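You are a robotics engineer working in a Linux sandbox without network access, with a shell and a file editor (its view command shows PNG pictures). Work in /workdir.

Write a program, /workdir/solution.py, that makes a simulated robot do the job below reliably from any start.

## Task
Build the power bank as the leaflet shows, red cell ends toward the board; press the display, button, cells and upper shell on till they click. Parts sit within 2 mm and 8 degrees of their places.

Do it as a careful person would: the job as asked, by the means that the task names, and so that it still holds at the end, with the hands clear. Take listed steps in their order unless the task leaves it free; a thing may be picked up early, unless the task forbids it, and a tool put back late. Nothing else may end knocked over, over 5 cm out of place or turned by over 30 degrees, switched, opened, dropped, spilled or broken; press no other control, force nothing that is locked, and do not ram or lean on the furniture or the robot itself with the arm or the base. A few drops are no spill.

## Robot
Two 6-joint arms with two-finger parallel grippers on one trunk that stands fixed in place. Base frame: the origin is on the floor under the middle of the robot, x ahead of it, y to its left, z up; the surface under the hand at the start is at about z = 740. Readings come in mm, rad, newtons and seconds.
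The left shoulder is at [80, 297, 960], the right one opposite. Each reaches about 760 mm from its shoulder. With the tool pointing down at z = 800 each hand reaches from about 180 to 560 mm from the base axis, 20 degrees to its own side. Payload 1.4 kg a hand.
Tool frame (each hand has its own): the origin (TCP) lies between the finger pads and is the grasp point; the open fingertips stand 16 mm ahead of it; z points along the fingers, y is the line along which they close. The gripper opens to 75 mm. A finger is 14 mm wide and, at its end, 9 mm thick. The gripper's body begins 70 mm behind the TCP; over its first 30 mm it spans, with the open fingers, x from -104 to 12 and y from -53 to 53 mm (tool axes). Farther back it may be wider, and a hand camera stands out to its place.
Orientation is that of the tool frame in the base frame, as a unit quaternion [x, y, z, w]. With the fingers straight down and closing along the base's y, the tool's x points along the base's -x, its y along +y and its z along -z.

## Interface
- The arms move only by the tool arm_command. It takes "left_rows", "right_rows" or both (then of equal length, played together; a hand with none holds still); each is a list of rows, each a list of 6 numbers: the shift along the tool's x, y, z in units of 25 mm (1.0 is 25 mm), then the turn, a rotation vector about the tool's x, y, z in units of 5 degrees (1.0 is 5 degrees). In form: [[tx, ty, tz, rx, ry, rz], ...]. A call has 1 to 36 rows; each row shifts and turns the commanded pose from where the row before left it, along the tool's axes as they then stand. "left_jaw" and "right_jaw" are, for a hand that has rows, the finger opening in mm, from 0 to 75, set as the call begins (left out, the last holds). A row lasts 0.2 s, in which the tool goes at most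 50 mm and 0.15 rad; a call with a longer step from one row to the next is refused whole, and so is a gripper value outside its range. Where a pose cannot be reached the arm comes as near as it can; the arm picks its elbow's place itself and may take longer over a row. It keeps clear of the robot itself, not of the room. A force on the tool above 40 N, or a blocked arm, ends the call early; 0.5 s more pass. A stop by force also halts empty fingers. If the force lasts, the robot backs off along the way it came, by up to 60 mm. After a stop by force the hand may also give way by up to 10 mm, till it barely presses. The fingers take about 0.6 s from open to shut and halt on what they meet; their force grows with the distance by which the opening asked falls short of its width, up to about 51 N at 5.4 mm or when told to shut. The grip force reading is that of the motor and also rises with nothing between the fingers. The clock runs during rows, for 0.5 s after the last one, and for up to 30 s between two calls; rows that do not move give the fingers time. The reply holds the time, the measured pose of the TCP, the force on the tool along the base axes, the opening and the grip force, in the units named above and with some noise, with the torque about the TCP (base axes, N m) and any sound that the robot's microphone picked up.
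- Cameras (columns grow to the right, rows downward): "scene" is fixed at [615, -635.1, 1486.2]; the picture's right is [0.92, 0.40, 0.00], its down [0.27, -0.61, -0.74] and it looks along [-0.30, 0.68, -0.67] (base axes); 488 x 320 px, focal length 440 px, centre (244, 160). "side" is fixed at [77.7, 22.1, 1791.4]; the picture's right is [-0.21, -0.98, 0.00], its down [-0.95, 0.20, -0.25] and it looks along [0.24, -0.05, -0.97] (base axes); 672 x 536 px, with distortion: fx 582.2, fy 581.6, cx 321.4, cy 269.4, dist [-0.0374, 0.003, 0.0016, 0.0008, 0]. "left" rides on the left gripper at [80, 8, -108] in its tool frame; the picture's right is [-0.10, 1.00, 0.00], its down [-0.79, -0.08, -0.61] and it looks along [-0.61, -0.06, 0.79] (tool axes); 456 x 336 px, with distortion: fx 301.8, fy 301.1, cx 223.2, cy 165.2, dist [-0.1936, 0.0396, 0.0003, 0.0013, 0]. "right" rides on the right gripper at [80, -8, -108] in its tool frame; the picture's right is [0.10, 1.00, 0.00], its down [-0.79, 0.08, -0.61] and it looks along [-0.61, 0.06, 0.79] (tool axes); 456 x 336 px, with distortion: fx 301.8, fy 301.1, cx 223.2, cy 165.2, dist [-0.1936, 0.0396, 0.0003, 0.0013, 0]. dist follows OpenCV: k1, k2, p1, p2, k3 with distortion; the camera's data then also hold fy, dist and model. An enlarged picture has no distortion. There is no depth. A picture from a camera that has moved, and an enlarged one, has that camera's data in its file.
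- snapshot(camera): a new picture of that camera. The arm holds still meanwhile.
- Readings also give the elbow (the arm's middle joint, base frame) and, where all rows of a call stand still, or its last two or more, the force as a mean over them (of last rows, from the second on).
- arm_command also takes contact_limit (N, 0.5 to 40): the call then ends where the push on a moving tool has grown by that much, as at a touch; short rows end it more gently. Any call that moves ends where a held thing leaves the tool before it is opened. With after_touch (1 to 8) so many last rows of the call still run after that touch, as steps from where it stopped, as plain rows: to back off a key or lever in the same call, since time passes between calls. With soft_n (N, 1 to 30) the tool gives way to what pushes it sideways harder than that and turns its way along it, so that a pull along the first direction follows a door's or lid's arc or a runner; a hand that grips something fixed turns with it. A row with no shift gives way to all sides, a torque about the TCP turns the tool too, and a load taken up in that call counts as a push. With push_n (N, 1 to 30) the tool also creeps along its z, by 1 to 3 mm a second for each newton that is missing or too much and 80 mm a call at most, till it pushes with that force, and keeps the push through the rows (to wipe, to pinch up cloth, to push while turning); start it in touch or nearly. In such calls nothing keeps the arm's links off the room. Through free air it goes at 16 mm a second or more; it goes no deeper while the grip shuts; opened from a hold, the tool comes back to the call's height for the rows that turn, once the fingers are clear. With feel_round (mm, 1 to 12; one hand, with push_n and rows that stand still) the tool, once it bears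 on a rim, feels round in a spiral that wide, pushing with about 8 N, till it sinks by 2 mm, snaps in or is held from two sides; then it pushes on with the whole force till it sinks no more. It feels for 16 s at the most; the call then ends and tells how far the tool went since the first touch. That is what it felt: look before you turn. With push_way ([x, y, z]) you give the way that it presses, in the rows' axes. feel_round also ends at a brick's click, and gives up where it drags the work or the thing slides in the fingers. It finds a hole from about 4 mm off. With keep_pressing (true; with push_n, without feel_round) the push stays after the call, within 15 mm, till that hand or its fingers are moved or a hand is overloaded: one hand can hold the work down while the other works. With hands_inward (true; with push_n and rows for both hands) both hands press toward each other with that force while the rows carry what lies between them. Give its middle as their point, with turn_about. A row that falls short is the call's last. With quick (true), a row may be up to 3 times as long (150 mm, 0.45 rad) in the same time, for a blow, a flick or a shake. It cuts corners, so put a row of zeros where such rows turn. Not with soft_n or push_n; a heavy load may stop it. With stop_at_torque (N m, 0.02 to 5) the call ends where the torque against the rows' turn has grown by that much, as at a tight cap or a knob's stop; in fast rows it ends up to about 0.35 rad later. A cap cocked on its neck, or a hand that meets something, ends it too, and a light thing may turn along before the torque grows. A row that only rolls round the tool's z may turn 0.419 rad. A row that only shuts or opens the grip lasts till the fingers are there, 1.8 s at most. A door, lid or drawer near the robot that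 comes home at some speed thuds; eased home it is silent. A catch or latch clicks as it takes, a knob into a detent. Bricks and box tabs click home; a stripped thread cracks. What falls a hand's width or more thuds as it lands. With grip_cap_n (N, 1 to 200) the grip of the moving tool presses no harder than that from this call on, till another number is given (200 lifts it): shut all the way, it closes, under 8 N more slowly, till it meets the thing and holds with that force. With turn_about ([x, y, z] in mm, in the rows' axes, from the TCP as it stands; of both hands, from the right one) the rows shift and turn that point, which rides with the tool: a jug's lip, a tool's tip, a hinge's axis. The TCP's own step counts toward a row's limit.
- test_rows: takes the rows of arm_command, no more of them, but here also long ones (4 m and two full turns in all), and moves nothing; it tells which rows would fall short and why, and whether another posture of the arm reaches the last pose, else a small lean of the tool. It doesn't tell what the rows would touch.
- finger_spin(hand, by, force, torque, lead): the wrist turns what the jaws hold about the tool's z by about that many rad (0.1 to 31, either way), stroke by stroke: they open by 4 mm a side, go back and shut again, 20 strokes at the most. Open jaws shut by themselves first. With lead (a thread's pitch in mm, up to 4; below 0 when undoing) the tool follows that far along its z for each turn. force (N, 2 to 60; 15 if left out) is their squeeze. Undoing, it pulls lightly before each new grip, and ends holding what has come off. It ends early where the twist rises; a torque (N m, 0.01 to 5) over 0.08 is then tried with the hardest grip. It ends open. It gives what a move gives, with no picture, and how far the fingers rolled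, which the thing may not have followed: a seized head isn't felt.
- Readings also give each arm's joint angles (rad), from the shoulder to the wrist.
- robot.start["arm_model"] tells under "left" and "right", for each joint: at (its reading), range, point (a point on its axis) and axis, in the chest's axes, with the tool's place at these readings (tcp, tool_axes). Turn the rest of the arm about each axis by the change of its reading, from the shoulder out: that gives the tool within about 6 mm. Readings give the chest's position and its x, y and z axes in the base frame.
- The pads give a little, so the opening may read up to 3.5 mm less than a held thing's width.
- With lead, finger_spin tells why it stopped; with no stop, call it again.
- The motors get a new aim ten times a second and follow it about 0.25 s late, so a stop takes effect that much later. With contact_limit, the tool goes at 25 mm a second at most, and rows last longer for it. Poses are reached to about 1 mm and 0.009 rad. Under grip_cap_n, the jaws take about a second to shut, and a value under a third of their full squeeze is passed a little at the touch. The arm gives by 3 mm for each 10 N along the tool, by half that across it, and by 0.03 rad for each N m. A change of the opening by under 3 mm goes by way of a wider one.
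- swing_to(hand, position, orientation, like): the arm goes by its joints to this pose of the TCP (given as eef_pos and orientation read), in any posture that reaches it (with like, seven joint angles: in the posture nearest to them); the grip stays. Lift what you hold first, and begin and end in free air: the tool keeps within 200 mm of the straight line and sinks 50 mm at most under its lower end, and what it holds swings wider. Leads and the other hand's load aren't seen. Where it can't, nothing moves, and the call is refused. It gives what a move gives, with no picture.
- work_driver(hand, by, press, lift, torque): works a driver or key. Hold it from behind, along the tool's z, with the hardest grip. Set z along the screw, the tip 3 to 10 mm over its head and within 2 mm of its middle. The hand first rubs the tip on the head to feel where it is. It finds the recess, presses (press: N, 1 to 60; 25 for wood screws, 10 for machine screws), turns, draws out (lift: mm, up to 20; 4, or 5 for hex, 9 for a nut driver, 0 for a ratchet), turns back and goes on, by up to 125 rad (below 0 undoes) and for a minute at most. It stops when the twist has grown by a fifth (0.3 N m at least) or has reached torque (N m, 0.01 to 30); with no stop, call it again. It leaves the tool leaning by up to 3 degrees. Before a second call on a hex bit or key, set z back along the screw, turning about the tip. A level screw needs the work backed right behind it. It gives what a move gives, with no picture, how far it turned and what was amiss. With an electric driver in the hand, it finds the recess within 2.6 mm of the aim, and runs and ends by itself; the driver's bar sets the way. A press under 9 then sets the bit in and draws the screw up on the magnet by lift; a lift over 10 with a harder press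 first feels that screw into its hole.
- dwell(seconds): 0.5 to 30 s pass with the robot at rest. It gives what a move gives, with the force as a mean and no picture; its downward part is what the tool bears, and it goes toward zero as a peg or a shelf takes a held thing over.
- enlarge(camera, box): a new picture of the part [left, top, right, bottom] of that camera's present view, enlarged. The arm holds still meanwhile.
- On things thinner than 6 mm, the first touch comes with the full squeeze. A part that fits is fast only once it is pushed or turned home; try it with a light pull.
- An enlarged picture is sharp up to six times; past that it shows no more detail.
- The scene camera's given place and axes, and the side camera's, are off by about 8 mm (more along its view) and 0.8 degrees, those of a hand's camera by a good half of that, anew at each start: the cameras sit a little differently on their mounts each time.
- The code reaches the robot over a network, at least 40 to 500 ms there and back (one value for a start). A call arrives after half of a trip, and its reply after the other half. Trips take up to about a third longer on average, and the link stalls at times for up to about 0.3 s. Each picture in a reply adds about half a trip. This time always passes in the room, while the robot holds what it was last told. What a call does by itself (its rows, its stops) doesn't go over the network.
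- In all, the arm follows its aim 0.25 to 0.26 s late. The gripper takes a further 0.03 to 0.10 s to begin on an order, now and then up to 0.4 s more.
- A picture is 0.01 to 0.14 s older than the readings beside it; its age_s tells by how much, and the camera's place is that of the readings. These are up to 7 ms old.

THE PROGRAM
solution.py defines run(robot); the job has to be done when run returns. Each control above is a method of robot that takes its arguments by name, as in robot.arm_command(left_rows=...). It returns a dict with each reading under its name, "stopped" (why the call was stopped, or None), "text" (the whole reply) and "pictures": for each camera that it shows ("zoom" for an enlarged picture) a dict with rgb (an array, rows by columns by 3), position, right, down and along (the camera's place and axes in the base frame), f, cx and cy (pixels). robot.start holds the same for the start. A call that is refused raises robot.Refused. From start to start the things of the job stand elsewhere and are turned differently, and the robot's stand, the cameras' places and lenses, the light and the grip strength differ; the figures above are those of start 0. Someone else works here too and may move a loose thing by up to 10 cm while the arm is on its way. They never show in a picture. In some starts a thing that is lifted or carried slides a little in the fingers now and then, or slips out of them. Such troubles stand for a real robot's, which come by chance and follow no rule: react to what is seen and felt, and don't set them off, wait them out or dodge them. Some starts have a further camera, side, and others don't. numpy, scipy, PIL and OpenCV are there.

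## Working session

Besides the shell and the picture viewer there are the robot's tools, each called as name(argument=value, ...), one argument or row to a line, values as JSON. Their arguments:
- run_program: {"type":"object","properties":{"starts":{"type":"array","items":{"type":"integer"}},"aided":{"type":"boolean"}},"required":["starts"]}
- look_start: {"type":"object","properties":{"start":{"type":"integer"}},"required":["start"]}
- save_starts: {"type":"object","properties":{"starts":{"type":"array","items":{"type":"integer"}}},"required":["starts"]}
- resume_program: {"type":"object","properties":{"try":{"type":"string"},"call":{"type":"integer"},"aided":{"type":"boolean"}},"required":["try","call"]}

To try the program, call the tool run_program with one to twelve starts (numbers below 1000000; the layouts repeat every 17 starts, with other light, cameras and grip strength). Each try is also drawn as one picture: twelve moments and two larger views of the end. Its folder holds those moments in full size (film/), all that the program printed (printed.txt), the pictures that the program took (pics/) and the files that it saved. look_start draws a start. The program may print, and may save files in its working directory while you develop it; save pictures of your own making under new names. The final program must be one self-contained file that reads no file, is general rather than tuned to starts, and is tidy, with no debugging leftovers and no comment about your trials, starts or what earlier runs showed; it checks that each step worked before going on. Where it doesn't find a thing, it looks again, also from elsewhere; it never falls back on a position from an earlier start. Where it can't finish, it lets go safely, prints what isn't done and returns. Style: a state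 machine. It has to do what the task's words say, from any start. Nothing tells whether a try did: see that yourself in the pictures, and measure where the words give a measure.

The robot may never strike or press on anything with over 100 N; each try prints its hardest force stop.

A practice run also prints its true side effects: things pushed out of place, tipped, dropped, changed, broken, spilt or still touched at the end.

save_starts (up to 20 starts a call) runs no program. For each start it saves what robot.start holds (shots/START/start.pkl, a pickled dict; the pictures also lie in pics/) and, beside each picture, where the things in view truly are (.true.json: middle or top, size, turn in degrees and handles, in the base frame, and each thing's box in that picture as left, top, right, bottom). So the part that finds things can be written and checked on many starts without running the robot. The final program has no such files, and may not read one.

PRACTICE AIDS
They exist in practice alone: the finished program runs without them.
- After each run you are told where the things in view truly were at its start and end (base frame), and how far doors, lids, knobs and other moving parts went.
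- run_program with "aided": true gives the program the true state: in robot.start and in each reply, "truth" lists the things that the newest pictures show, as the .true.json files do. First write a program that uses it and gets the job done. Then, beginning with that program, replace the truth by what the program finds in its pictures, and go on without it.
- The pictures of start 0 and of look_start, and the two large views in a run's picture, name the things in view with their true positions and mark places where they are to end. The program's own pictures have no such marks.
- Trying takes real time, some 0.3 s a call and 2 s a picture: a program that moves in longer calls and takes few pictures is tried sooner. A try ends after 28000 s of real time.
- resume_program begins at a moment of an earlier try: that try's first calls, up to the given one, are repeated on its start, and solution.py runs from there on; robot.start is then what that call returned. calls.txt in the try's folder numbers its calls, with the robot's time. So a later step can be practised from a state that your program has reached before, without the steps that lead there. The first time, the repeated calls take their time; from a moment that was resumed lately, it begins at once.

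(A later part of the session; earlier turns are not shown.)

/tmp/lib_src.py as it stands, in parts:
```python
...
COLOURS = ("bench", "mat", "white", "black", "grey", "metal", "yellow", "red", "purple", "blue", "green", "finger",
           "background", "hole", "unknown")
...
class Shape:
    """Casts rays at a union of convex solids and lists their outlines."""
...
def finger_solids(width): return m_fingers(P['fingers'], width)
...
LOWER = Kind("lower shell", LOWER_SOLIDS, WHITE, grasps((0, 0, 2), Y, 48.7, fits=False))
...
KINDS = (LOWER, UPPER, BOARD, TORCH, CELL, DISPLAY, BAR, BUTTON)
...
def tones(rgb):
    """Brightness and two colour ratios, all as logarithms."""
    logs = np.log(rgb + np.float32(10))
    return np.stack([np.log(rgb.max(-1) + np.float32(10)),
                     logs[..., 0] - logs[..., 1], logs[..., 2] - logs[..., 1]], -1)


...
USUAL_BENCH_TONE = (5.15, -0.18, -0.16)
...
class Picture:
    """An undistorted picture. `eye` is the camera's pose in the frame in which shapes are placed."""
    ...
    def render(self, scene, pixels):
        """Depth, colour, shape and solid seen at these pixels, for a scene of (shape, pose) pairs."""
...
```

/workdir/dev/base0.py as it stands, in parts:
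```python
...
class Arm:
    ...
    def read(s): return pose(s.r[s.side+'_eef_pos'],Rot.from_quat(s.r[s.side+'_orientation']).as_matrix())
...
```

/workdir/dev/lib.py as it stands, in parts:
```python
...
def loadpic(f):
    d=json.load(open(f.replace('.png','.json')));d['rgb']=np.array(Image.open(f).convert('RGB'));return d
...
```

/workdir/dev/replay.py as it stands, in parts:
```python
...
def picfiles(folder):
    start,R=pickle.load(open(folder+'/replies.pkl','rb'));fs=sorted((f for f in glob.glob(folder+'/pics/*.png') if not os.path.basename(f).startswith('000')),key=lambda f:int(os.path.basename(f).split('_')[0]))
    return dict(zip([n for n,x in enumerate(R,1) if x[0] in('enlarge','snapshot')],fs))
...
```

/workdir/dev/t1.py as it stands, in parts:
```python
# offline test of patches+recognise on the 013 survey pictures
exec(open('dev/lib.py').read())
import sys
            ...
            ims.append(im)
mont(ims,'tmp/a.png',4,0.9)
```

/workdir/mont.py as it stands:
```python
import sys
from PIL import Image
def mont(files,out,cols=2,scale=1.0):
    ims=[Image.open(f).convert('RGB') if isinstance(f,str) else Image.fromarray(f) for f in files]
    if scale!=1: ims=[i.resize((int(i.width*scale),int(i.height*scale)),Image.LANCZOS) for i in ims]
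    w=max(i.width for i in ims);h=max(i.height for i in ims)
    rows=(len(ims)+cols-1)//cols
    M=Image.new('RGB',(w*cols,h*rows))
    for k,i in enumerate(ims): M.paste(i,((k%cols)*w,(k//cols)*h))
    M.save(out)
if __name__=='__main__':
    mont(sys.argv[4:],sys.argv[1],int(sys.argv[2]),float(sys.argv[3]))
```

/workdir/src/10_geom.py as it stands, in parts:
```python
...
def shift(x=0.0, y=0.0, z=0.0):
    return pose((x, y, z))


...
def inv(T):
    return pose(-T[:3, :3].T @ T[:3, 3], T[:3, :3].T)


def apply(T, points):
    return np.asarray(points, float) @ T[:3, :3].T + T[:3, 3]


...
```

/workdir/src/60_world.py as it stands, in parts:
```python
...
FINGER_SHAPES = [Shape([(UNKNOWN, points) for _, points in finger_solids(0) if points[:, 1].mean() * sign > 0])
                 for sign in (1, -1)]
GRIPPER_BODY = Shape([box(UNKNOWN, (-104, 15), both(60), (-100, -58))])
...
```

run_program(
  starts=[26,27,28,29,30,31,32,33,34,35,36,42],
  aided=true,
)

```text
start 26: the program ran to its end; ended at 169 s after 99 calls; force stops 0; side effects: none; picture: runs/017_start26/film.png
truly, at the start (base frame, mm): white lower shell middle [300.0, 45.0, 747.0], turned 121.0 degrees; black contact bar middle [503.0, -287.0, 748.0], turned -159.0 degrees; yellow torch module middle [498.0, 103.0, 751.0], turned -91.0 degrees; green charger board middle [446.0, -47.0, 747.0], turned -14.0 degrees; blue charge display middle [511.0, 207.0, 750.0], turned -73.0 degrees; red button cap middle [425.0, -312.0, 748.0], turned -39.0 degrees; purple cell middle [449.0, -118.0, 752.0], turned 21.0 degrees; purple cell middle [483.0, 49.0, 752.0], turned 68.0 degrees; purple cell middle [239.0, 251.0, 749.0], turned -140.0 degrees; purple cell middle [472.0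, 144.0, 752.0], turned 32.0 degrees; grey upper shell middle [337.0, 312.0, 748.0], turned -89.0 degrees; red test lead middle [320.0, -410.0, 743.0]; red banana plug middle [430.0, -378.0, 745.0], turned -90.0 degrees; red banana plug middle [430.0, -442.0, 745.0], turned -90.0 degrees; black banana plug middle [430.0, -508.0, 745.0], turned -90.0 degrees
truly, at the end (base frame, mm): white lower shell middle [300.0, 45.0, 747.0], turned 121.0 degrees; black contact bar middle [503.0, -287.0, 748.0], turned -159.0 degrees; yellow torch module middle [498.0, 103.0, 751.0], turned -91.0 degrees; green charger board middle [446.0, -47.0, 747.0], turned -14.0 degrees; blue charge display middle [511.0, 207.0, 750.0], turned -73.0 degrees; red button cap middle [425.0, -312.0, 748.0], turned -39.0 degrees; purple cell middle [449.0, -118.0, 752.0], turned 21.0 degrees; purple cell middle [483.0, 49.0, 752.0], turned 68.0 degrees; purple cell middle [239.0, 251.0, 749.0], turned -140.0 degrees; purple cell middle [472.0, 144.0, 752.0], turned 32.0 degrees; grey upper shell middle [337.0, 312.0, 748.0], turned -89.0 degrees; red test lead middle [320.0, -410.0, 743.0]; red banana plug middle [430.0, -378.0, 745.0], turned -90.0 degrees; red banana plug middle [430.0, -442.0, 745.0], turned -90.0 degrees; black banana plug middle [430.0, -508.0, 745.0], turned -90.0 degrees

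start 27: the program ran to its end; ended at 164 s after 96 calls; force stops 0; side effects: none; picture: runs/017_start27/film.png
truly, at the start (base frame, mm): white lower shell middle [339.0, -6.0, 747.0], turned -1.0 degrees; black contact bar middle [548.0, 92.0, 751.0], turned -178.0 degrees; yellow torch module middle [405.0, 158.0, 748.0], turned -10.0 degrees; green charger board middle [322.0, 67.0, 744.0], turned 76.0 degrees; blue charge display middle [349.0, -78.0, 747.0], turned -58.0 degrees; red button cap middle [513.0, 39.0, 751.0], turned -163.0 degrees; purple cell middle [290.0, 291.0, 749.0], turned -73.0 degrees; purple cell middle [463.0, 313.0, 749.0], turned -28.0 degrees; purple cell middle [333.0, 171.0, 749.0], turned -75.0 degrees; purple cell middle [447.0, -182.0, 752.0], turned -6.0 degrees; grey upper shell middle [353.0, 340.0, 748.0], turned 88.0 degrees; red test lead middle [370.0, -410.0, 743.0]; red banana plug middle [479.0, -378.0, 745.0], turned -90.0 degrees; red banana plug middle [479.0, -442.0, 745.0], turned -90.0 degrees
truly, at the end (base frame, mm): white lower shell middle [339.0, -6.0, 747.0], turned -1.0 degrees; black contact bar middle [548.0, 92.0, 751.0], turned -178.0 degrees; yellow torch module middle [405.0, 158.0, 748.0], turned -10.0 degrees; green charger board middle [322.0, 67.0, 744.0], turned 76.0 degrees; blue charge display middle [349.0, -78.0, 747.0], turned -58.0 degrees; red button cap middle [513.0, 39.0, 751.0], turned -163.0 degrees; purple cell middle [287.0, 359.0, 749.0], turned -74.0 degrees; purple cell middle [463.0, 313.0, 749.0], turned -28.0 degrees; purple cell middle [333.0, 171.0, 749.0], turned -75.0 degrees; purple cell middle [447.0, -182.0, 752.0], turned -6.0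 degrees; grey upper shell middle [353.0, 340.0, 748.0], turned 88.0 degrees; red test lead middle [370.0, -410.0, 743.0]; red banana plug middle [479.0, -442.0, 745.0], turned -90.0 degrees; black banana plug middle [480.0, -508.0, 745.0], turned -90.0 degrees

start 28: the program ran to its end; ended at 158 s after 97 calls; force stops 0; side effects: none; picture: runs/017_start28/film.png
truly, at the start (base frame, mm): white lower shell middle [434.0, 11.0, 747.0], turned -134.0 degrees; black contact bar middle [678.0, -113.0, 748.0], turned -10.0 degrees; yellow torch module middle [323.0, -88.0, 748.0], turned 55.0 degrees; green charger board middle [553.0, -222.0, 746.0], turned 104.0 degrees; blue charge display middle [478.0, -77.0, 750.0], turned -40.0 degrees; red button cap middle [598.0, -81.0, 751.0], turned 119.0 degrees; purple cell middle [615.0, -146.0, 752.0], turned -145.0 degrees; purple cell middle [385.0, -291.0, 752.0], turned -174.0 degrees; purple cell middle [556.0, 125.0, 749.0], turned -134.0 degrees; purple cell middle [465.0, -207.0, 752.0], turned 53.0 degrees; grey upper shell middle [508.0, 187.0, 748.0], turned -133.0 degrees; red banana plug middle [213.0, -394.0, 745.0], turned -135.0 degrees; red banana plug middle [168.0, -440.0, 745.0], turned -135.0 degrees; red test lead middle [113.0, -340.0, 743.0]; wiring chart middle [292.0, -802.0, 873.0], turned -135.0 degrees
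truly, at the end (base frame, mm): white lower shell middle [434.0, 11.0, 747.0], turned -134.0 degrees; black contact bar middle [678.0, -113.0, 748.0], turned -10.0 degrees; yellow torch module middle [323.0, -88.0, 748.0], turned 55.0 degrees; green charger board middle [553.0, -222.0, 746.0], turned 104.0 degrees; blue charge display middle [478.0, -77.0, 750.0], turned -40.0 degrees; red button cap middle [598.0, -81.0, 751.0], turned 119.0 degrees; purple cell middle [615.0, -146.0, 752.0], turned -145.0 degrees; purple cell middle [385.0, -291.0, 752.0], turned -174.0 degrees; purple cell middle [556.0, 125.0, 749.0], turned -134.0 degrees; purple cell middle [465.0, -207.0, 752.0], turned 53.0 degrees; grey upper shell middle [508.0, 187.0, 748.0], turned -133.0 degrees; red banana plug middle [213.0, -394.0, 745.0], turned -135.0 degrees; red test lead middle [113.0, -340.0, 743.0]; red banana plug middle [168.0, -440.0, 745.0], turned -135.0 degrees

start 29: the program ran to its end; ended at 166 s after 103 calls; force stops 0; side effects: none; picture: runs/017_start29/film.png
truly, at the start (base frame, mm): white lower shell middle [295.0, -72.0, 747.0], turned -94.0 degrees; black contact bar middle [446.0, 87.0, 748.0], turned 125.0 degrees; yellow torch module middle [493.0, 111.0, 748.0], turned 20.0 degrees; green charger board middle [317.0, -237.0, 744.0], turned -103.0 degrees; blue charge display middle [394.0, -321.0, 747.0], turned -167.0 degrees; red button cap middle [593.0, 26.0, 751.0], turned 90.0 degrees; purple cell middle [499.0, -112.0, 752.0], turned 122.0 degrees; purple cell middle [600.0, -72.0, 752.0], turned -11.0 degrees; purple cell middle [492.0, 211.0, 749.0], turned 13.0 degrees; purple cell middle [565.0, -147.0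, 749.0], turned 49.0 degrees; grey upper shell middle [614.0, 190.0, 748.0], turned -143.0 degrees; red banana plug middle [213.0, -324.0, 745.0], turned -135.0 degrees; red test lead middle [113.0, -269.0, 743.0]; red banana plug middle [168.0, -369.0, 745.0], turned -135.0 degrees
truly, at the end (base frame, mm): white lower shell middle [295.0, -72.0, 747.0], turned -94.0 degrees; black contact bar middle [446.0, 87.0, 748.0], turned 125.0 degrees; yellow torch module middle [493.0, 111.0, 748.0], turned 20.0 degrees; green charger board middle [317.0, -237.0, 744.0], turned -103.0 degrees; blue charge display middle [394.0, -321.0, 747.0], turned -167.0 degrees; red button cap middle [593.0, 26.0, 751.0], turned 90.0 degrees; purple cell middle [499.0, -112.0, 752.0], turned 122.0 degrees; purple cell middle [600.0, -72.0, 752.0], turned -11.0 degrees; purple cell middle [492.0, 211.0, 749.0], turned 13.0 degrees; purple cell middle [565.0, -147.0, 749.0], turned 49.0 degrees; grey upper shell middle [614.0, 190.0, 748.0], turned -143.0 degrees; red banana plug middle [213.0, -324.0, 745.0], turned -135.0 degrees; red banana plug middle [168.0, -369.0, 745.0], turned -135.0 degrees; red test lead middle [113.0, -269.0, 743.0]

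start 30: the program ran to its end; ended at 251 s after 139 calls; force stops 0; side effects: none; picture: runs/017_start30/film.png
truly, at the start (base frame, mm): white lower shell middle [328.0, -134.0, 747.0], turned -136.0 degrees; black contact bar middle [263.0, -94.0, 748.0], turned 160.0 degrees; yellow torch module middle [478.0, -199.0, 751.0], turned 49.0 degrees; green charger board middle [225.0, -345.0, 744.0], turned -104.0 degrees; blue charge display middle [450.0, -160.0, 750.0], turned -73.0 degrees; red button cap middle [589.0, -104.0, 751.0], turned 24.0 degrees; purple cell middle [508.0, -27.0, 751.0], turned 172.0 degrees; purple cell middle [202.0, -213.0, 749.0], turned -127.0 degrees; purple cell middle [383.0, 34.0, 749.0], turned 139.0 degrees; purple cell middle [288.0, -220.0, 749.0], turned 44.0 degrees; grey upper shell middle [581.0, 121.0, 748.0], turned 14.0 degrees; leaflet middle [593.0, -398.0, 873.0], turned -150.0 degrees
truly, at the end (base frame, mm): white lower shell middle [328.0, -134.0, 747.0], turned -136.0 degrees; black contact bar middle [263.0, -94.0, 748.0], turned 160.0 degrees; yellow torch module middle [478.0, -199.0, 751.0], turned 49.0 degrees; green charger board middle [225.0, -345.0, 744.0], turned -104.0 degrees; blue charge display middle [450.0, -160.0, 750.0], turned -73.0 degrees; red button cap middle [589.0, -104.0, 751.0], turned 24.0 degrees; purple cell middle [508.0, -27.0, 751.0], turned 172.0 degrees; purple cell middle [202.0, -213.0, 749.0], turned -127.0 degrees; purple cell middle [383.0, 34.0, 749.0], turned 139.0 degrees; purple cell middle [288.0, -220.0, 749.0], turned 44.0 degrees; grey upper shell middle [581.0, 121.0, 748.0], turned 14.0 degrees; red banana plug middle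 [97.0, -510.0, 745.0], turned -135.0 degrees; leaflet middle [593.0, -398.0, 873.0], turned -150.0 degrees; black banana plug middle [50.0, -557.0, 745.0], turned -135.0 degrees
Interrupted: the right arm was stopped: out of reach
Interrupted: the right arm was stopped: out of reach
Interrupted: the right arm was stopped: out of reach
Interrupted: the right arm was stopped: out of reach
Interrupted: the right arm was stopped: out of reach
Interrupted: the right arm was stopped: out of reach
Interrupted: the right arm was stopped: out of reach
Interrupted: the right arm was stopped: out of reach
Interrupted: the right arm was stopped: out of reach
Interrupted: the right arm was stopped: out of reach
Interrupted: the right arm was stopped: out of reach
Interrupted: the right arm was stopped: out of reach
Interrupted: the right arm was stopped: out of reach
Not done, as the arms are stopped again and again. Still to be fitted: torch, contact bar, board, display, button, cell, cell, cell, cell, upper shell.

start 31: the program ran to its end; ended at 229 s after 94 calls; force stops 0; side effects: none; picture: runs/017_start31/film.png
truly, at the start (base frame, mm): white lower shell middle [277.0, 0.0, 747.0], turned -75.0 degrees; black contact bar middle [464.0, -266.0, 748.0], turned 173.0 degrees; yellow torch module middle [327.0, -134.0, 748.0], turned -68.0 degrees; green charger board middle [457.0, -31.0, 747.0], turned -139.0 degrees; blue charge display middle [324.0, -251.0, 747.0], turned 149.0 degrees; red button cap middle [470.0, 275.0, 748.0], turned -52.0 degrees; purple cell middle [511.0, 177.0, 752.0], turned 91.0 degrees; purple cell middle [462.0, -115.0, 752.0], turned 168.0 degrees; purple cell middle [535.0, 235.0, 752.0], turned -2.0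 degrees; purple cell middle [414.0, 327.0, 749.0], turned 106.0 degrees; grey upper shell middle [306.0, 238.0, 748.0], turned 67.0 degrees; red banana plug middle [429.0, -378.0, 745.0], turned -90.0 degrees; red test lead middle [320.0, -410.0, 743.0]; leaflet middle [691.0, 32.0, 873.0], turned -90.0 degrees
truly, at the end (base frame, mm): white lower shell middle [277.0, 0.0, 747.0], turned -75.0 degrees; black contact bar middle [464.0, -266.0, 748.0], turned 173.0 degrees; yellow torch module middle [327.0, -134.0, 748.0], turned -68.0 degrees; green charger board middle [457.0, -31.0, 747.0], turned -139.0 degrees; blue charge display middle [324.0, -251.0, 747.0], turned 149.0 degrees; red button cap middle [470.0, 275.0, 748.0], turned -52.0 degrees; purple cell middle [511.0, 177.0, 752.0], turned 91.0 degrees; purple cell middle [462.0, -115.0, 752.0], turned 168.0 degrees; purple cell middle [535.0, 235.0, 752.0], turned -2.0 degrees; purple cell middle [414.0, 327.0, 749.0], turned 106.0 degrees; grey upper shell middle [306.0, 238.0, 748.0], turned 67.0 degrees; red test lead middle [320.0, -410.0, 743.0]; red banana plug middle [429.0, -378.0, 745.0], turned -90.0 degrees; red banana plug middle [429.0, -442.0, 745.0], turned -90.0 degrees; black banana plug middle [430.0, -508.0, 745.0], turned -90.0 degrees

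start 32: the program ran to its end; ended at 167 s after 95 calls; force stops 0; side effects: none; picture: runs/017_start32/film.png
truly, at the start (base frame, mm): white lower shell middle [491.0, 150.0, 747.0], turned 85.0 degrees; black contact bar middle [704.0, -41.0, 750.0], turned -45.0 degrees; yellow torch module middle [489.0, 2.0, 748.0], turned -134.0 degrees; green charger board middle [606.0, 48.0, 747.0], turned -80.0 degrees; blue charge display middle [595.0, 143.0, 750.0], turned 130.0 degrees; red button cap middle [639.0, 111.0, 751.0], turned -109.0 degrees; purple cell middle [547.0, 432.0, 749.0], turned -97.0 degrees; purple cell middle [503.0, -78.0, 749.0], turned -13.0 degrees; purple cell middle [393.0, 276.0, 749.0], turned 41.0 degrees; purple cell middle [409.0, 191.0, 749.0], turned 74.0 degrees; grey upper shell middle [412.0, 425.0, 748.0], turned 118.0 degrees; red test lead middle [470.0, -310.0, 743.0]; red banana plug middle [580.0, -342.0, 745.0], turned -90.0 degrees; black banana plug middle [580.0, -408.0, 745.0], turned -90.0 degrees; red banana plug middle [580.0, -278.0, 745.0], turned -90.0 degrees
truly, at the end (base frame, mm): white lower shell middle [479.0, 227.0, 747.0], turned 86.0 degrees; black contact bar middle [704.0, -41.0, 750.0], turned -45.0 degrees; yellow torch module middle [489.0, 2.0, 748.0], turned -134.0 degrees; green charger board middle [606.0, 48.0, 747.0], turned -80.0 degrees; blue charge display middle [595.0, 143.0, 750.0], turned 130.0 degrees; red button cap middle [639.0, 111.0, 751.0], turned -109.0 degrees; purple cell middle [547.0, 432.0, 749.0], turned -97.0 degrees; purple cell middle [503.0, -78.0, 749.0], turned -13.0 degrees; purple cell middle [393.0, 276.0, 749.0],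 turned 41.0 degrees; purple cell middle [409.0, 191.0, 749.0], turned 74.0 degrees; grey upper shell middle [412.0, 425.0, 748.0], turned 118.0 degrees; red test lead middle [470.0, -310.0, 743.0]; red banana plug middle [580.0, -278.0, 745.0], turned -90.0 degrees; red banana plug middle [580.0, -342.0, 745.0], turned -90.0 degrees; black banana plug middle [580.0, -408.0, 745.0], turned -90.0 degrees

start 33: the program ran to its end; ended at 160 s after 96 calls; force stops 0; side effects: none; picture: runs/017_start33/film.png
truly, at the start (base frame, mm): white lower shell middle [275.0, -23.0, 747.0], turned -101.0 degrees; black contact bar middle [421.0, -160.0, 742.0], turned 79.0 degrees; yellow torch module middle [203.0, 141.0, 748.0], turned 102.0 degrees; green charger board middle [533.0, 82.0, 744.0], turned -164.0 degrees; blue charge display middle [494.0, 185.0, 749.0], turned -108.0 degrees; red button cap middle [249.0, 158.0, 748.0], turned -49.0 degrees; purple cell middle [462.0, 87.0, 752.0], turned 79.0 degrees; purple cell middle [305.0, -156.0, 749.0], turned -165.0 degrees; purple cell middle [273.0, 145.0, 749.0], turned 107.0 degrees; purple cell middle [484.0, -199.0, 749.0], turned 2.0 degrees; grey upper shell middle [300.0, 327.0, 748.0], turned 44.0 degrees; red banana plug middle [380.0, -328.0, 745.0], turned -90.0 degrees; red test lead middle [270.0, -360.0, 743.0]; leaflet middle [682.0, 43.0, 873.0], turned -91.0 degrees; red banana plug middle [380.0, -392.0, 745.0], turned -90.0 degrees
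truly, at the end (base frame, mm): white lower shell middle [275.0, -23.0, 747.0], turned -101.0 degrees; black contact bar middle [421.0, -160.0, 742.0], turned 79.0 degrees; yellow torch module middle [203.0, 141.0, 748.0], turned 102.0 degrees; green charger board middle [533.0, 82.0, 744.0], turned -164.0 degrees; blue charge display middle [494.0, 185.0, 749.0], turned -108.0 degrees; red button cap middle [249.0, 158.0, 748.0], turned -49.0 degrees; purple cell middle [462.0, 87.0, 752.0], turned 79.0 degrees; purple cell middle [305.0, -156.0, 749.0], turned -165.0 degrees; purple cell middle [273.0, 145.0, 749.0], turned 107.0 degrees; purple cell middle [484.0, -199.0, 749.0], turned 2.0 degrees; grey upper shell middle [300.0, 327.0, 748.0], turned 44.0 degrees; red test lead middle [270.0, -360.0, 743.0]; red banana plug middle [380.0, -328.0, 745.0], turned -90.0 degrees; red banana plug middle [380.0, -392.0, 745.0], turned -90.0 degrees; black banana plug middle [380.0, -458.0, 745.0], turned -90.0 degrees

start 34: the program ran to its end; ended at 164 s after 91 calls; force stops 0; side effects: none; picture: runs/017_start34/film.png
truly, at the start (base frame, mm): white lower shell middle [291.0, -83.0, 747.0], turned -114.0 degrees; black contact bar middle [553.0, 36.0, 744.0], turned 0.0 degrees; yellow torch module middle [435.0, 43.0, 751.0], turned 63.0 degrees; green charger board middle [380.0, 233.0, 746.0], turned -154.0 degrees; blue charge display middle [491.0, -74.0, 750.0], turned 47.0 degrees; red button cap middle [223.0, 167.0, 748.0], turned -58.0 degrees; purple cell middle [290.0, 221.0, 749.0], turned 165.0 degrees; purple cell middle [381.0, 158.0, 751.0], turned -175.0 degrees; purple cell middle [511.0, 203.0, 752.0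], turned -150.0 degrees; purple cell middle [272.0, 325.0, 749.0], turned -97.0 degrees; grey upper shell middle [329.0, 409.0, 748.0], turned -6.0 degrees; red test lead middle [320.0, -360.0, 743.0]; red banana plug middle [430.0, -392.0, 745.0], turned -90.0 degrees; black banana plug middle [430.0, -458.0, 745.0], turned -90.0 degrees; red banana plug middle [430.0, -328.0, 745.0], turned -90.0 degrees
truly, at the end (base frame, mm): white lower shell middle [291.0, -83.0, 747.0], turned -114.0 degrees; black contact bar middle [553.0, 36.0, 744.0], turned 0.0 degrees; yellow torch module middle [435.0, 43.0, 751.0], turned 63.0 degrees; green charger board middle [380.0, 233.0, 746.0], turned -154.0 degrees; blue charge display middle [491.0, -74.0, 750.0], turned 47.0 degrees; red button cap middle [223.0, 167.0, 748.0], turned -58.0 degrees; purple cell middle [290.0, 221.0, 749.0], turned 165.0 degrees; purple cell middle [381.0, 158.0, 751.0], turned -175.0 degrees; purple cell middle [511.0, 203.0, 752.0], turned -150.0 degrees; purple cell middle [272.0, 325.0, 749.0], turned -97.0 degrees; grey upper shell middle [329.0, 409.0, 748.0], turned -6.0 degrees; red test lead middle [320.0, -360.0, 743.0]; red banana plug middle [430.0, -328.0, 745.0], turned -90.0 degrees; red banana plug middle [430.0, -392.0, 745.0], turned -90.0 degrees; black banana plug middle [430.0, -458.0, 745.0], turned -90.0 degrees

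start 35: the program ran to its end; ended at 200 s after 99 calls; force stops 0; side effects: none; picture: runs/017_start35/film.png
truly, at the start (base frame, mm): white lower shell middle [349.0, -147.0, 747.0], turned -82.0 degrees; black contact bar middle [502.0, 121.0, 751.0], turned -130.0 degrees; yellow torch module middle [544.0, 15.0, 751.0], turned -92.0 degrees; green charger board middle [604.0, -37.0, 746.0], turned -24.0 degrees; blue charge display middle [598.0, 15.0, 749.0], turned 51.0 degrees; red button cap middle [548.0, 122.0, 751.0], turned -168.0 degrees; purple cell middle [369.0, 188.0, 749.0], turned -71.0 degrees; purple cell middle [382.0, 55.0, 749.0], turned -103.0 degrees; purple cell middle [422.0, 192.0, 749.0], turned -91.0 degrees; purple cell middle [314.0, 126.0, 749.0], turned -104.0 degrees; grey upper shell middle [417.0, 357.0, 748.0], turned 21.0 degrees; red test lead middle [370.0, -410.0, 743.0]; black banana plug middle [480.0, -508.0, 745.0], turned -90.0 degrees; red banana plug middle [479.0, -442.0, 745.0], turned -90.0 degrees; red banana plug middle [479.0, -378.0, 745.0], turned -90.0 degrees; leaflet middle [748.0, 58.0, 873.0], turned -90.0 degrees
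truly, at the end (base frame, mm): white lower shell middle [349.0, -147.0, 747.0], turned -82.0 degrees; black contact bar middle [502.0, 121.0, 751.0], turned -130.0 degrees; yellow torch module middle [544.0, 15.0, 751.0], turned -92.0 degrees; green charger board middle [604.0, -37.0, 746.0], turned -24.0 degrees; blue charge display middle [598.0, 15.0, 749.0], turned 51.0 degrees; red button cap middle [548.0, 122.0, 751.0], turned -168.0 degrees; purple cell middle [369.0, 188.0, 749.0], turned -71.0 degrees; purple cell middle [382.0, 55.0, 749.0], turned -103.0 degrees; purple cell middle [422.0, 192.0, 749.0], turned -91.0 degrees; purple cell middle [314.0, 126.0, 749.0], turned -104.0 degrees; grey upper shell middle [417.0, 357.0, 748.0], turned 21.0 degrees; red test lead middle [370.0, -410.0, 743.0]; red banana plug middle [479.0, -378.0, 745.0], turned -90.0 degrees; red banana plug middle [479.0, -442.0, 745.0], turned -90.0 degrees; black banana plug middle [480.0, -508.0, 745.0], turned -90.0 degrees

start 36: the program ran to its end; ended at 192 s after 102 calls; force stops 0; side effects: none; picture: runs/017_start36/film.png
truly, at the start (base frame, mm): white lower shell middle [315.0, 25.0, 747.0], turned -90.0 degrees; black contact bar middle [371.0, -212.0, 748.0], turned -145.0 degrees; yellow torch module middle [345.0, -143.0, 748.0], turned 169.0 degrees; green charger board middle [487.0, -149.0, 747.0], turned 102.0 degrees; blue charge display middle [509.0, 67.0, 750.0], turned -28.0 degrees; red button cap middle [574.0, -142.0, 748.0], turned 50.0 degrees; purple cell middle [388.0, 109.0, 752.0], turned 2.0 degrees; purple cell middle [486.0, -68.0, 752.0], turned -109.0 degrees; purple cell middle [361.0, -18.0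, 749.0], turned -110.0 degrees; purple cell middle [264.0, -138.0, 749.0], turned -56.0 degrees; grey upper shell middle [284.0, 285.0, 748.0], turned -68.0 degrees; red test lead middle [320.0, -410.0, 743.0]; red banana plug middle [430.0, -442.0, 745.0], turned -90.0 degrees; red banana plug middle [430.0, -378.0, 745.0], turned -90.0 degrees; black banana plug middle [430.0, -508.0, 745.0], turned -90.0 degrees
truly, at the end (base frame, mm): white lower shell middle [315.0, 25.0, 747.0], turned -90.0 degrees; black contact bar middle [371.0, -212.0, 748.0], turned -145.0 degrees; yellow torch module middle [345.0, -143.0, 748.0], turned 169.0 degrees; green charger board middle [487.0, -149.0, 747.0], turned 102.0 degrees; blue charge display middle [509.0, 67.0, 750.0], turned -28.0 degrees; red button cap middle [574.0, -142.0, 748.0], turned 50.0 degrees; purple cell middle [388.0, 109.0, 752.0], turned 2.0 degrees; purple cell middle [486.0, -68.0, 752.0], turned -109.0 degrees; purple cell middle [361.0, -18.0, 749.0], turned -110.0 degrees; purple cell middle [264.0, -138.0, 749.0], turned -56.0 degrees; grey upper shell middle [284.0, 285.0, 748.0], turned -68.0 degrees; red test lead middle [320.0, -410.0, 743.0]; red banana plug middle [430.0, -378.0, 745.0], turned -90.0 degrees; red banana plug middle [430.0, -442.0, 745.0], turned -90.0 degrees; black banana plug middle [430.0, -508.0, 745.0], turned -90.0 degrees

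start 42: the program ran to its end; ended at 198 s after 98 calls; force stops 0; side effects: none; picture: runs/017_start42/film.png
truly, at the start (base frame, mm): white lower shell middle [281.0, 8.0, 747.0], turned 138.0 degrees; black contact bar middle [430.0, 59.0, 751.0], turned -163.0 degrees; yellow torch module middle [487.0, 1.0, 751.0], turned -129.0 degrees; green charger board middle [275.0, -132.0, 744.0], turned 92.0 degrees; blue charge display middle [549.0, -37.0, 749.0], turned 136.0 degrees; red button cap middle [548.0, 22.0, 744.0], turned 92.0 degrees; purple cell middle [328.0, 174.0, 749.0], turned 116.0 degrees; purple cell middle [224.0, 181.0, 749.0], turned 68.0 degrees; purple cell middle [528.0, 177.0, 752.0], turned 120.0 degrees; purple cell middle [457.0, 354.0, 749.0], turned 80.0 degrees; grey upper shell middle [322.0, 347.0, 748.0], turned 146.0 degrees; red test lead middle [320.0, -410.0, 743.0]; red banana plug middle [430.0, -378.0, 745.0], turned -90.0 degrees; red banana plug middle [430.0, -442.0, 745.0], turned -90.0 degrees; black banana plug middle [430.0, -508.0, 745.0], turned -90.0 degrees; leaflet middle [710.0, 66.0, 873.0], turned -96.0 degrees
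truly, at the end (base frame, mm): white lower shell middle [281.0, 8.0, 747.0], turned 138.0 degrees; black contact bar middle [430.0, 59.0, 751.0], turned -163.0 degrees; yellow torch module middle [487.0, 1.0, 751.0], turned -129.0 degrees; green charger board middle [275.0, -132.0, 744.0], turned 92.0 degrees; blue charge display middle [549.0, -37.0, 749.0], turned 136.0 degrees; red button cap middle [548.0, 22.0, 744.0], turned 92.0 degrees; purple cell middle [328.0, 174.0, 749.0], turned 116.0 degrees; purple cell middle [224.0, 181.0, 749.0], turned 68.0 degrees; purple cell middle [528.0, 177.0, 752.0], turned 120.0 degrees; purple cell middle [457.0, 354.0, 749.0], turned 80.0 degrees; grey upper shell middle [322.0, 347.0, 748.0], turned 146.0 degrees; red test lead middle [320.0, -410.0, 743.0]; red banana plug middle [430.0, -378.0, 745.0], turned -90.0 degrees; red banana plug middle [430.0, -442.0, 745.0], turned -90.0 degrees; black banana plug middle [430.0, -508.0, 745.0], turned -90.0 degrees
```

```bash
cd /workdir; grep -h "REPLY\|REFUSED" runs/017*/notes.txt | cut -d' ' -f2- | sort | uniq -c | sort -rn | head -8 | cut -c1-330; grep -c UNSEEN runs/017*/notes.txt | tr '\n' ' '; grep -h UNSEEN runs/017*/notes.txt | cut -d' ' -f3 | sort | uniq -c; grep  "THING.*False" runs/017*/notes.txt | sort | uniq | head; grep -h "real time" runs/017*/notes.txt | tr '\n' ' '; grep -B3 -m1 -A6 REPLY runs/017_start30/notes.txt | cut -c1-200
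```

```text
      4 REPLY None ["right hand out of reach, approached as far as the arm can: row 10 (row 10: the arm would meet the robot's body; short by 8.0 mm and 0.017 rad)"]
      3 REPLY None ["right hand out of reach, approached as far as the arm can: row 10 (row 10: the arm would meet the robot's body; short by 9.0 mm and 0.017 rad)"]
      3 REPLY None ["right hand out of reach, approached as far as the arm can: row 10 (row 10: the arm would meet the robot's body; short by 7.0 mm and 0.017 rad)"]
      2 REPLY None ["right hand out of reach, approached as far as the arm can: row 10 (row 10: the arm would meet the robot's body; short by 10.0 mm and 0.017 rad)"]
      1 REPLY None ["right hand out of reach, approached as far as the arm can: row 10 (row 10: the arm would meet the robot's body; short by 6.0 mm and 0.017 rad)"]
runs/017_start26/notes.txt:8 runs/017_start27/notes.txt:9 runs/017_start28/notes.txt:4 runs/017_start29/notes.txt:1 runs/017_start30/notes.txt:8 runs/017_start31/notes.txt:0 runs/017_start32/notes.txt:6 runs/017_start33/notes.txt:1 runs/017_start34/notes.txt:7 runs/017_start35/notes.txt:9 runs/017_start36/notes.txt:5 runs/017_start42/notes.txt:11       9 button
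      4 cell
     25 contact
     25 display
      2 lower
      2 torch
      2 upper
runs/017_start28/notes.txt:59 THING cell False
99 real time 166.04 96 real time 163.27 97 real time 165.03 103 real time 168.98 139 real time 221.23 94 real time 190.28 95 real time 170.24 96 real time 166.46 91 real time 158.53 99 real time 189.55 102 real time 189.40 98 real time 191.93 49 THING button True
51   see lower shell 0.94 244 [-1.3 -5.6 -1.2 | 0.0 0.6 0.0]
53   see lower shell 0.91 228 [0.2 0.1 -1.9 | 0.0 0.2 -0.3]
54 REPLY None ["right hand out of reach, approached as far as the arm can: row 10 (row 10: the arm would meet the robot's body; short by 8.0 mm and 0.017 rad)"]
56 THING lower shell True
56 THING upper shell True
56 THING board True
56 THING torch True
56 THING cell True
56 THING cell True
```

```bash
cd /workdir; cat > dev/data.py <<'E'
exec(open('/workdir/dev/lib.py').read())
from replay import picfiles
KN={k.name:k for k in KINDS}
def entries(pattern):
    for d in sorted(glob.glob('/workdir/runs/'+pattern)):
        if not os.path.exists(d+'/log.pkl'):continue
        pf=picfiles(d)
        for e in pickle.load(open(d+'/log.pkl','rb')):
            if e['call'] in pf: e['file']=pf[e['call']];e['run']=os.path.basename(d);yield e
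def pic_of(e):
    d=loadpic(e['file']);return Picture(d,e['balance'] if e['balance'] is not None else USUAL_BENCH_TONE,e['eye'])
def hands_of(e): return [(GRIPPER_BODY,e['hand'])]+[(s,e['hand']@shift(y=k*e['width']/2)) for s,k in zip(FINGER_SHAPES,(1,-1))]
def scene_of(e):
    """(shape, T, others)"""
    kind=KN[e['kind']];seated=e.get('seated',[i for i,t in enumerate(e['things']) if t and t[2]=='shell']) if kind is LOWER else []
    S=list(kind.solids)
    for i in seated:
        if e['things'][i]: S+=[(c,apply(inv(e['things'][0][1])@e['things'][i][1],p)) for c,p in KN[e['things'][i][0]].solids]
    return (Shape(S) if seated else kind.shape),e['T'],hands_of(e)+[(KN[t[0]].shape,t[1]) for i,t in enumerate(e['things']) if t and i!=e['me'] and i not in seated]
E
cat > dev/pal1.py <<'E'
# collects labelled tones
exec(open('dev/data.py').read())
rng=np.random.default_rng(0);D={c:[] for c in range(len(COLOURS))};t0=time.time()
for pat in sys.argv[1:]:
  E=[e for e in entries(pat) if e.get('what')!='wide' and e['ok'] and e['support']>0.62]
  if len(E)>900:E=[E[i] for i in rng.permutation(len(E))[:900]]
  for e in E:
    pic=pic_of(e);shape,T,others=scene_of(e)
    px=np.stack(np.meshgrid(np.arange(0,456,2),np.arange(0,334,2)),-1);fl=px.reshape(-1,2)
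    fing=[(Shape(finger_solids(e['width'])),e['hand'])]
    _,col,own,_=pic.render([(shape,T)]+fing+others[:1]+others[3:],fl);col=col.reshape(px.shape[:2]);own=own.reshape(px.shape[:2])
    tone=pic.tone[::2,::2]
    for c in np.unique(col):
        if c==UNKNOWN:continue
        m=(col==c)&((own==0)|(c==FINGER)|(c==BACKGROUND))
        if c==BACKGROUND:
            near=cv2.dilate(np.uint8(own==0),np.ones((25,25)))>0;m=(cv2.erode(np.uint8(m),np.ones((5,5)))>0)&near
        else: m=cv2.erode(np.uint8(m),np.ones((3,3) if c!=FINGER else (7,7)))>0
        v=tone[m]
        if len(v)>4: v=v[rng.integers(0,len(v),150)];D[c].append(np.c_[v,np.full(150,list(KN).index(e['kind']))])
D={c:np.vstack(v) for c,v in D.items() if v};pickle.dump(D,open('dev/tones.pkl','wb'));print({COLOURS[c]:len(v) for c,v in D.items()},time.time()-t0)
E
cat > dev/pal2.py <<'E'
exec(open('dev/lib.py').read())
D=pickle.load(open('dev/tones.pkl','rb'));ims=[]
for c,v in D.items():
    row=[]
    for (i,j,ri,rj) in((1,2,(-1.8,1.8),(-2.4,1.8)),(1,0,(-1.8,1.8),(-3,.7))):
        H=np.histogram2d(v[:,j],v[:,i],(210,180),(rj,ri))[0][::-1];H=np.uint8(255*np.log1p(H)/np.log1p(H.max()));H=cv2.applyColorMap(H,cv2.COLORMAP_INFERNO)[...,::-1].copy()
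        H[:,90]|=60;H[int(210*rj[1]/(rj[1]-rj[0]))]|=60;H[:,0]=255;row.append(H)
    im=np.hstack(row);cv2.putText(im,COLOURS[c],(4,14),0,.5,(255,255,255),1);ims.append(im)
mont(ims,'tmp/a.png',4,1)
E
rm -f tmp/*; python3 dev/pal1.py '017*' '016*' && python3 dev/pal2.py
```

```text
{'white': 27900, 'black': 37200, 'grey': 7650, 'metal': 53550, 'yellow': 10650, 'red': 66750, 'purple': 44850, 'blue': 10050, 'green': 13650, 'finger': 73800, 'background': 110400} 106.21741008758545
```

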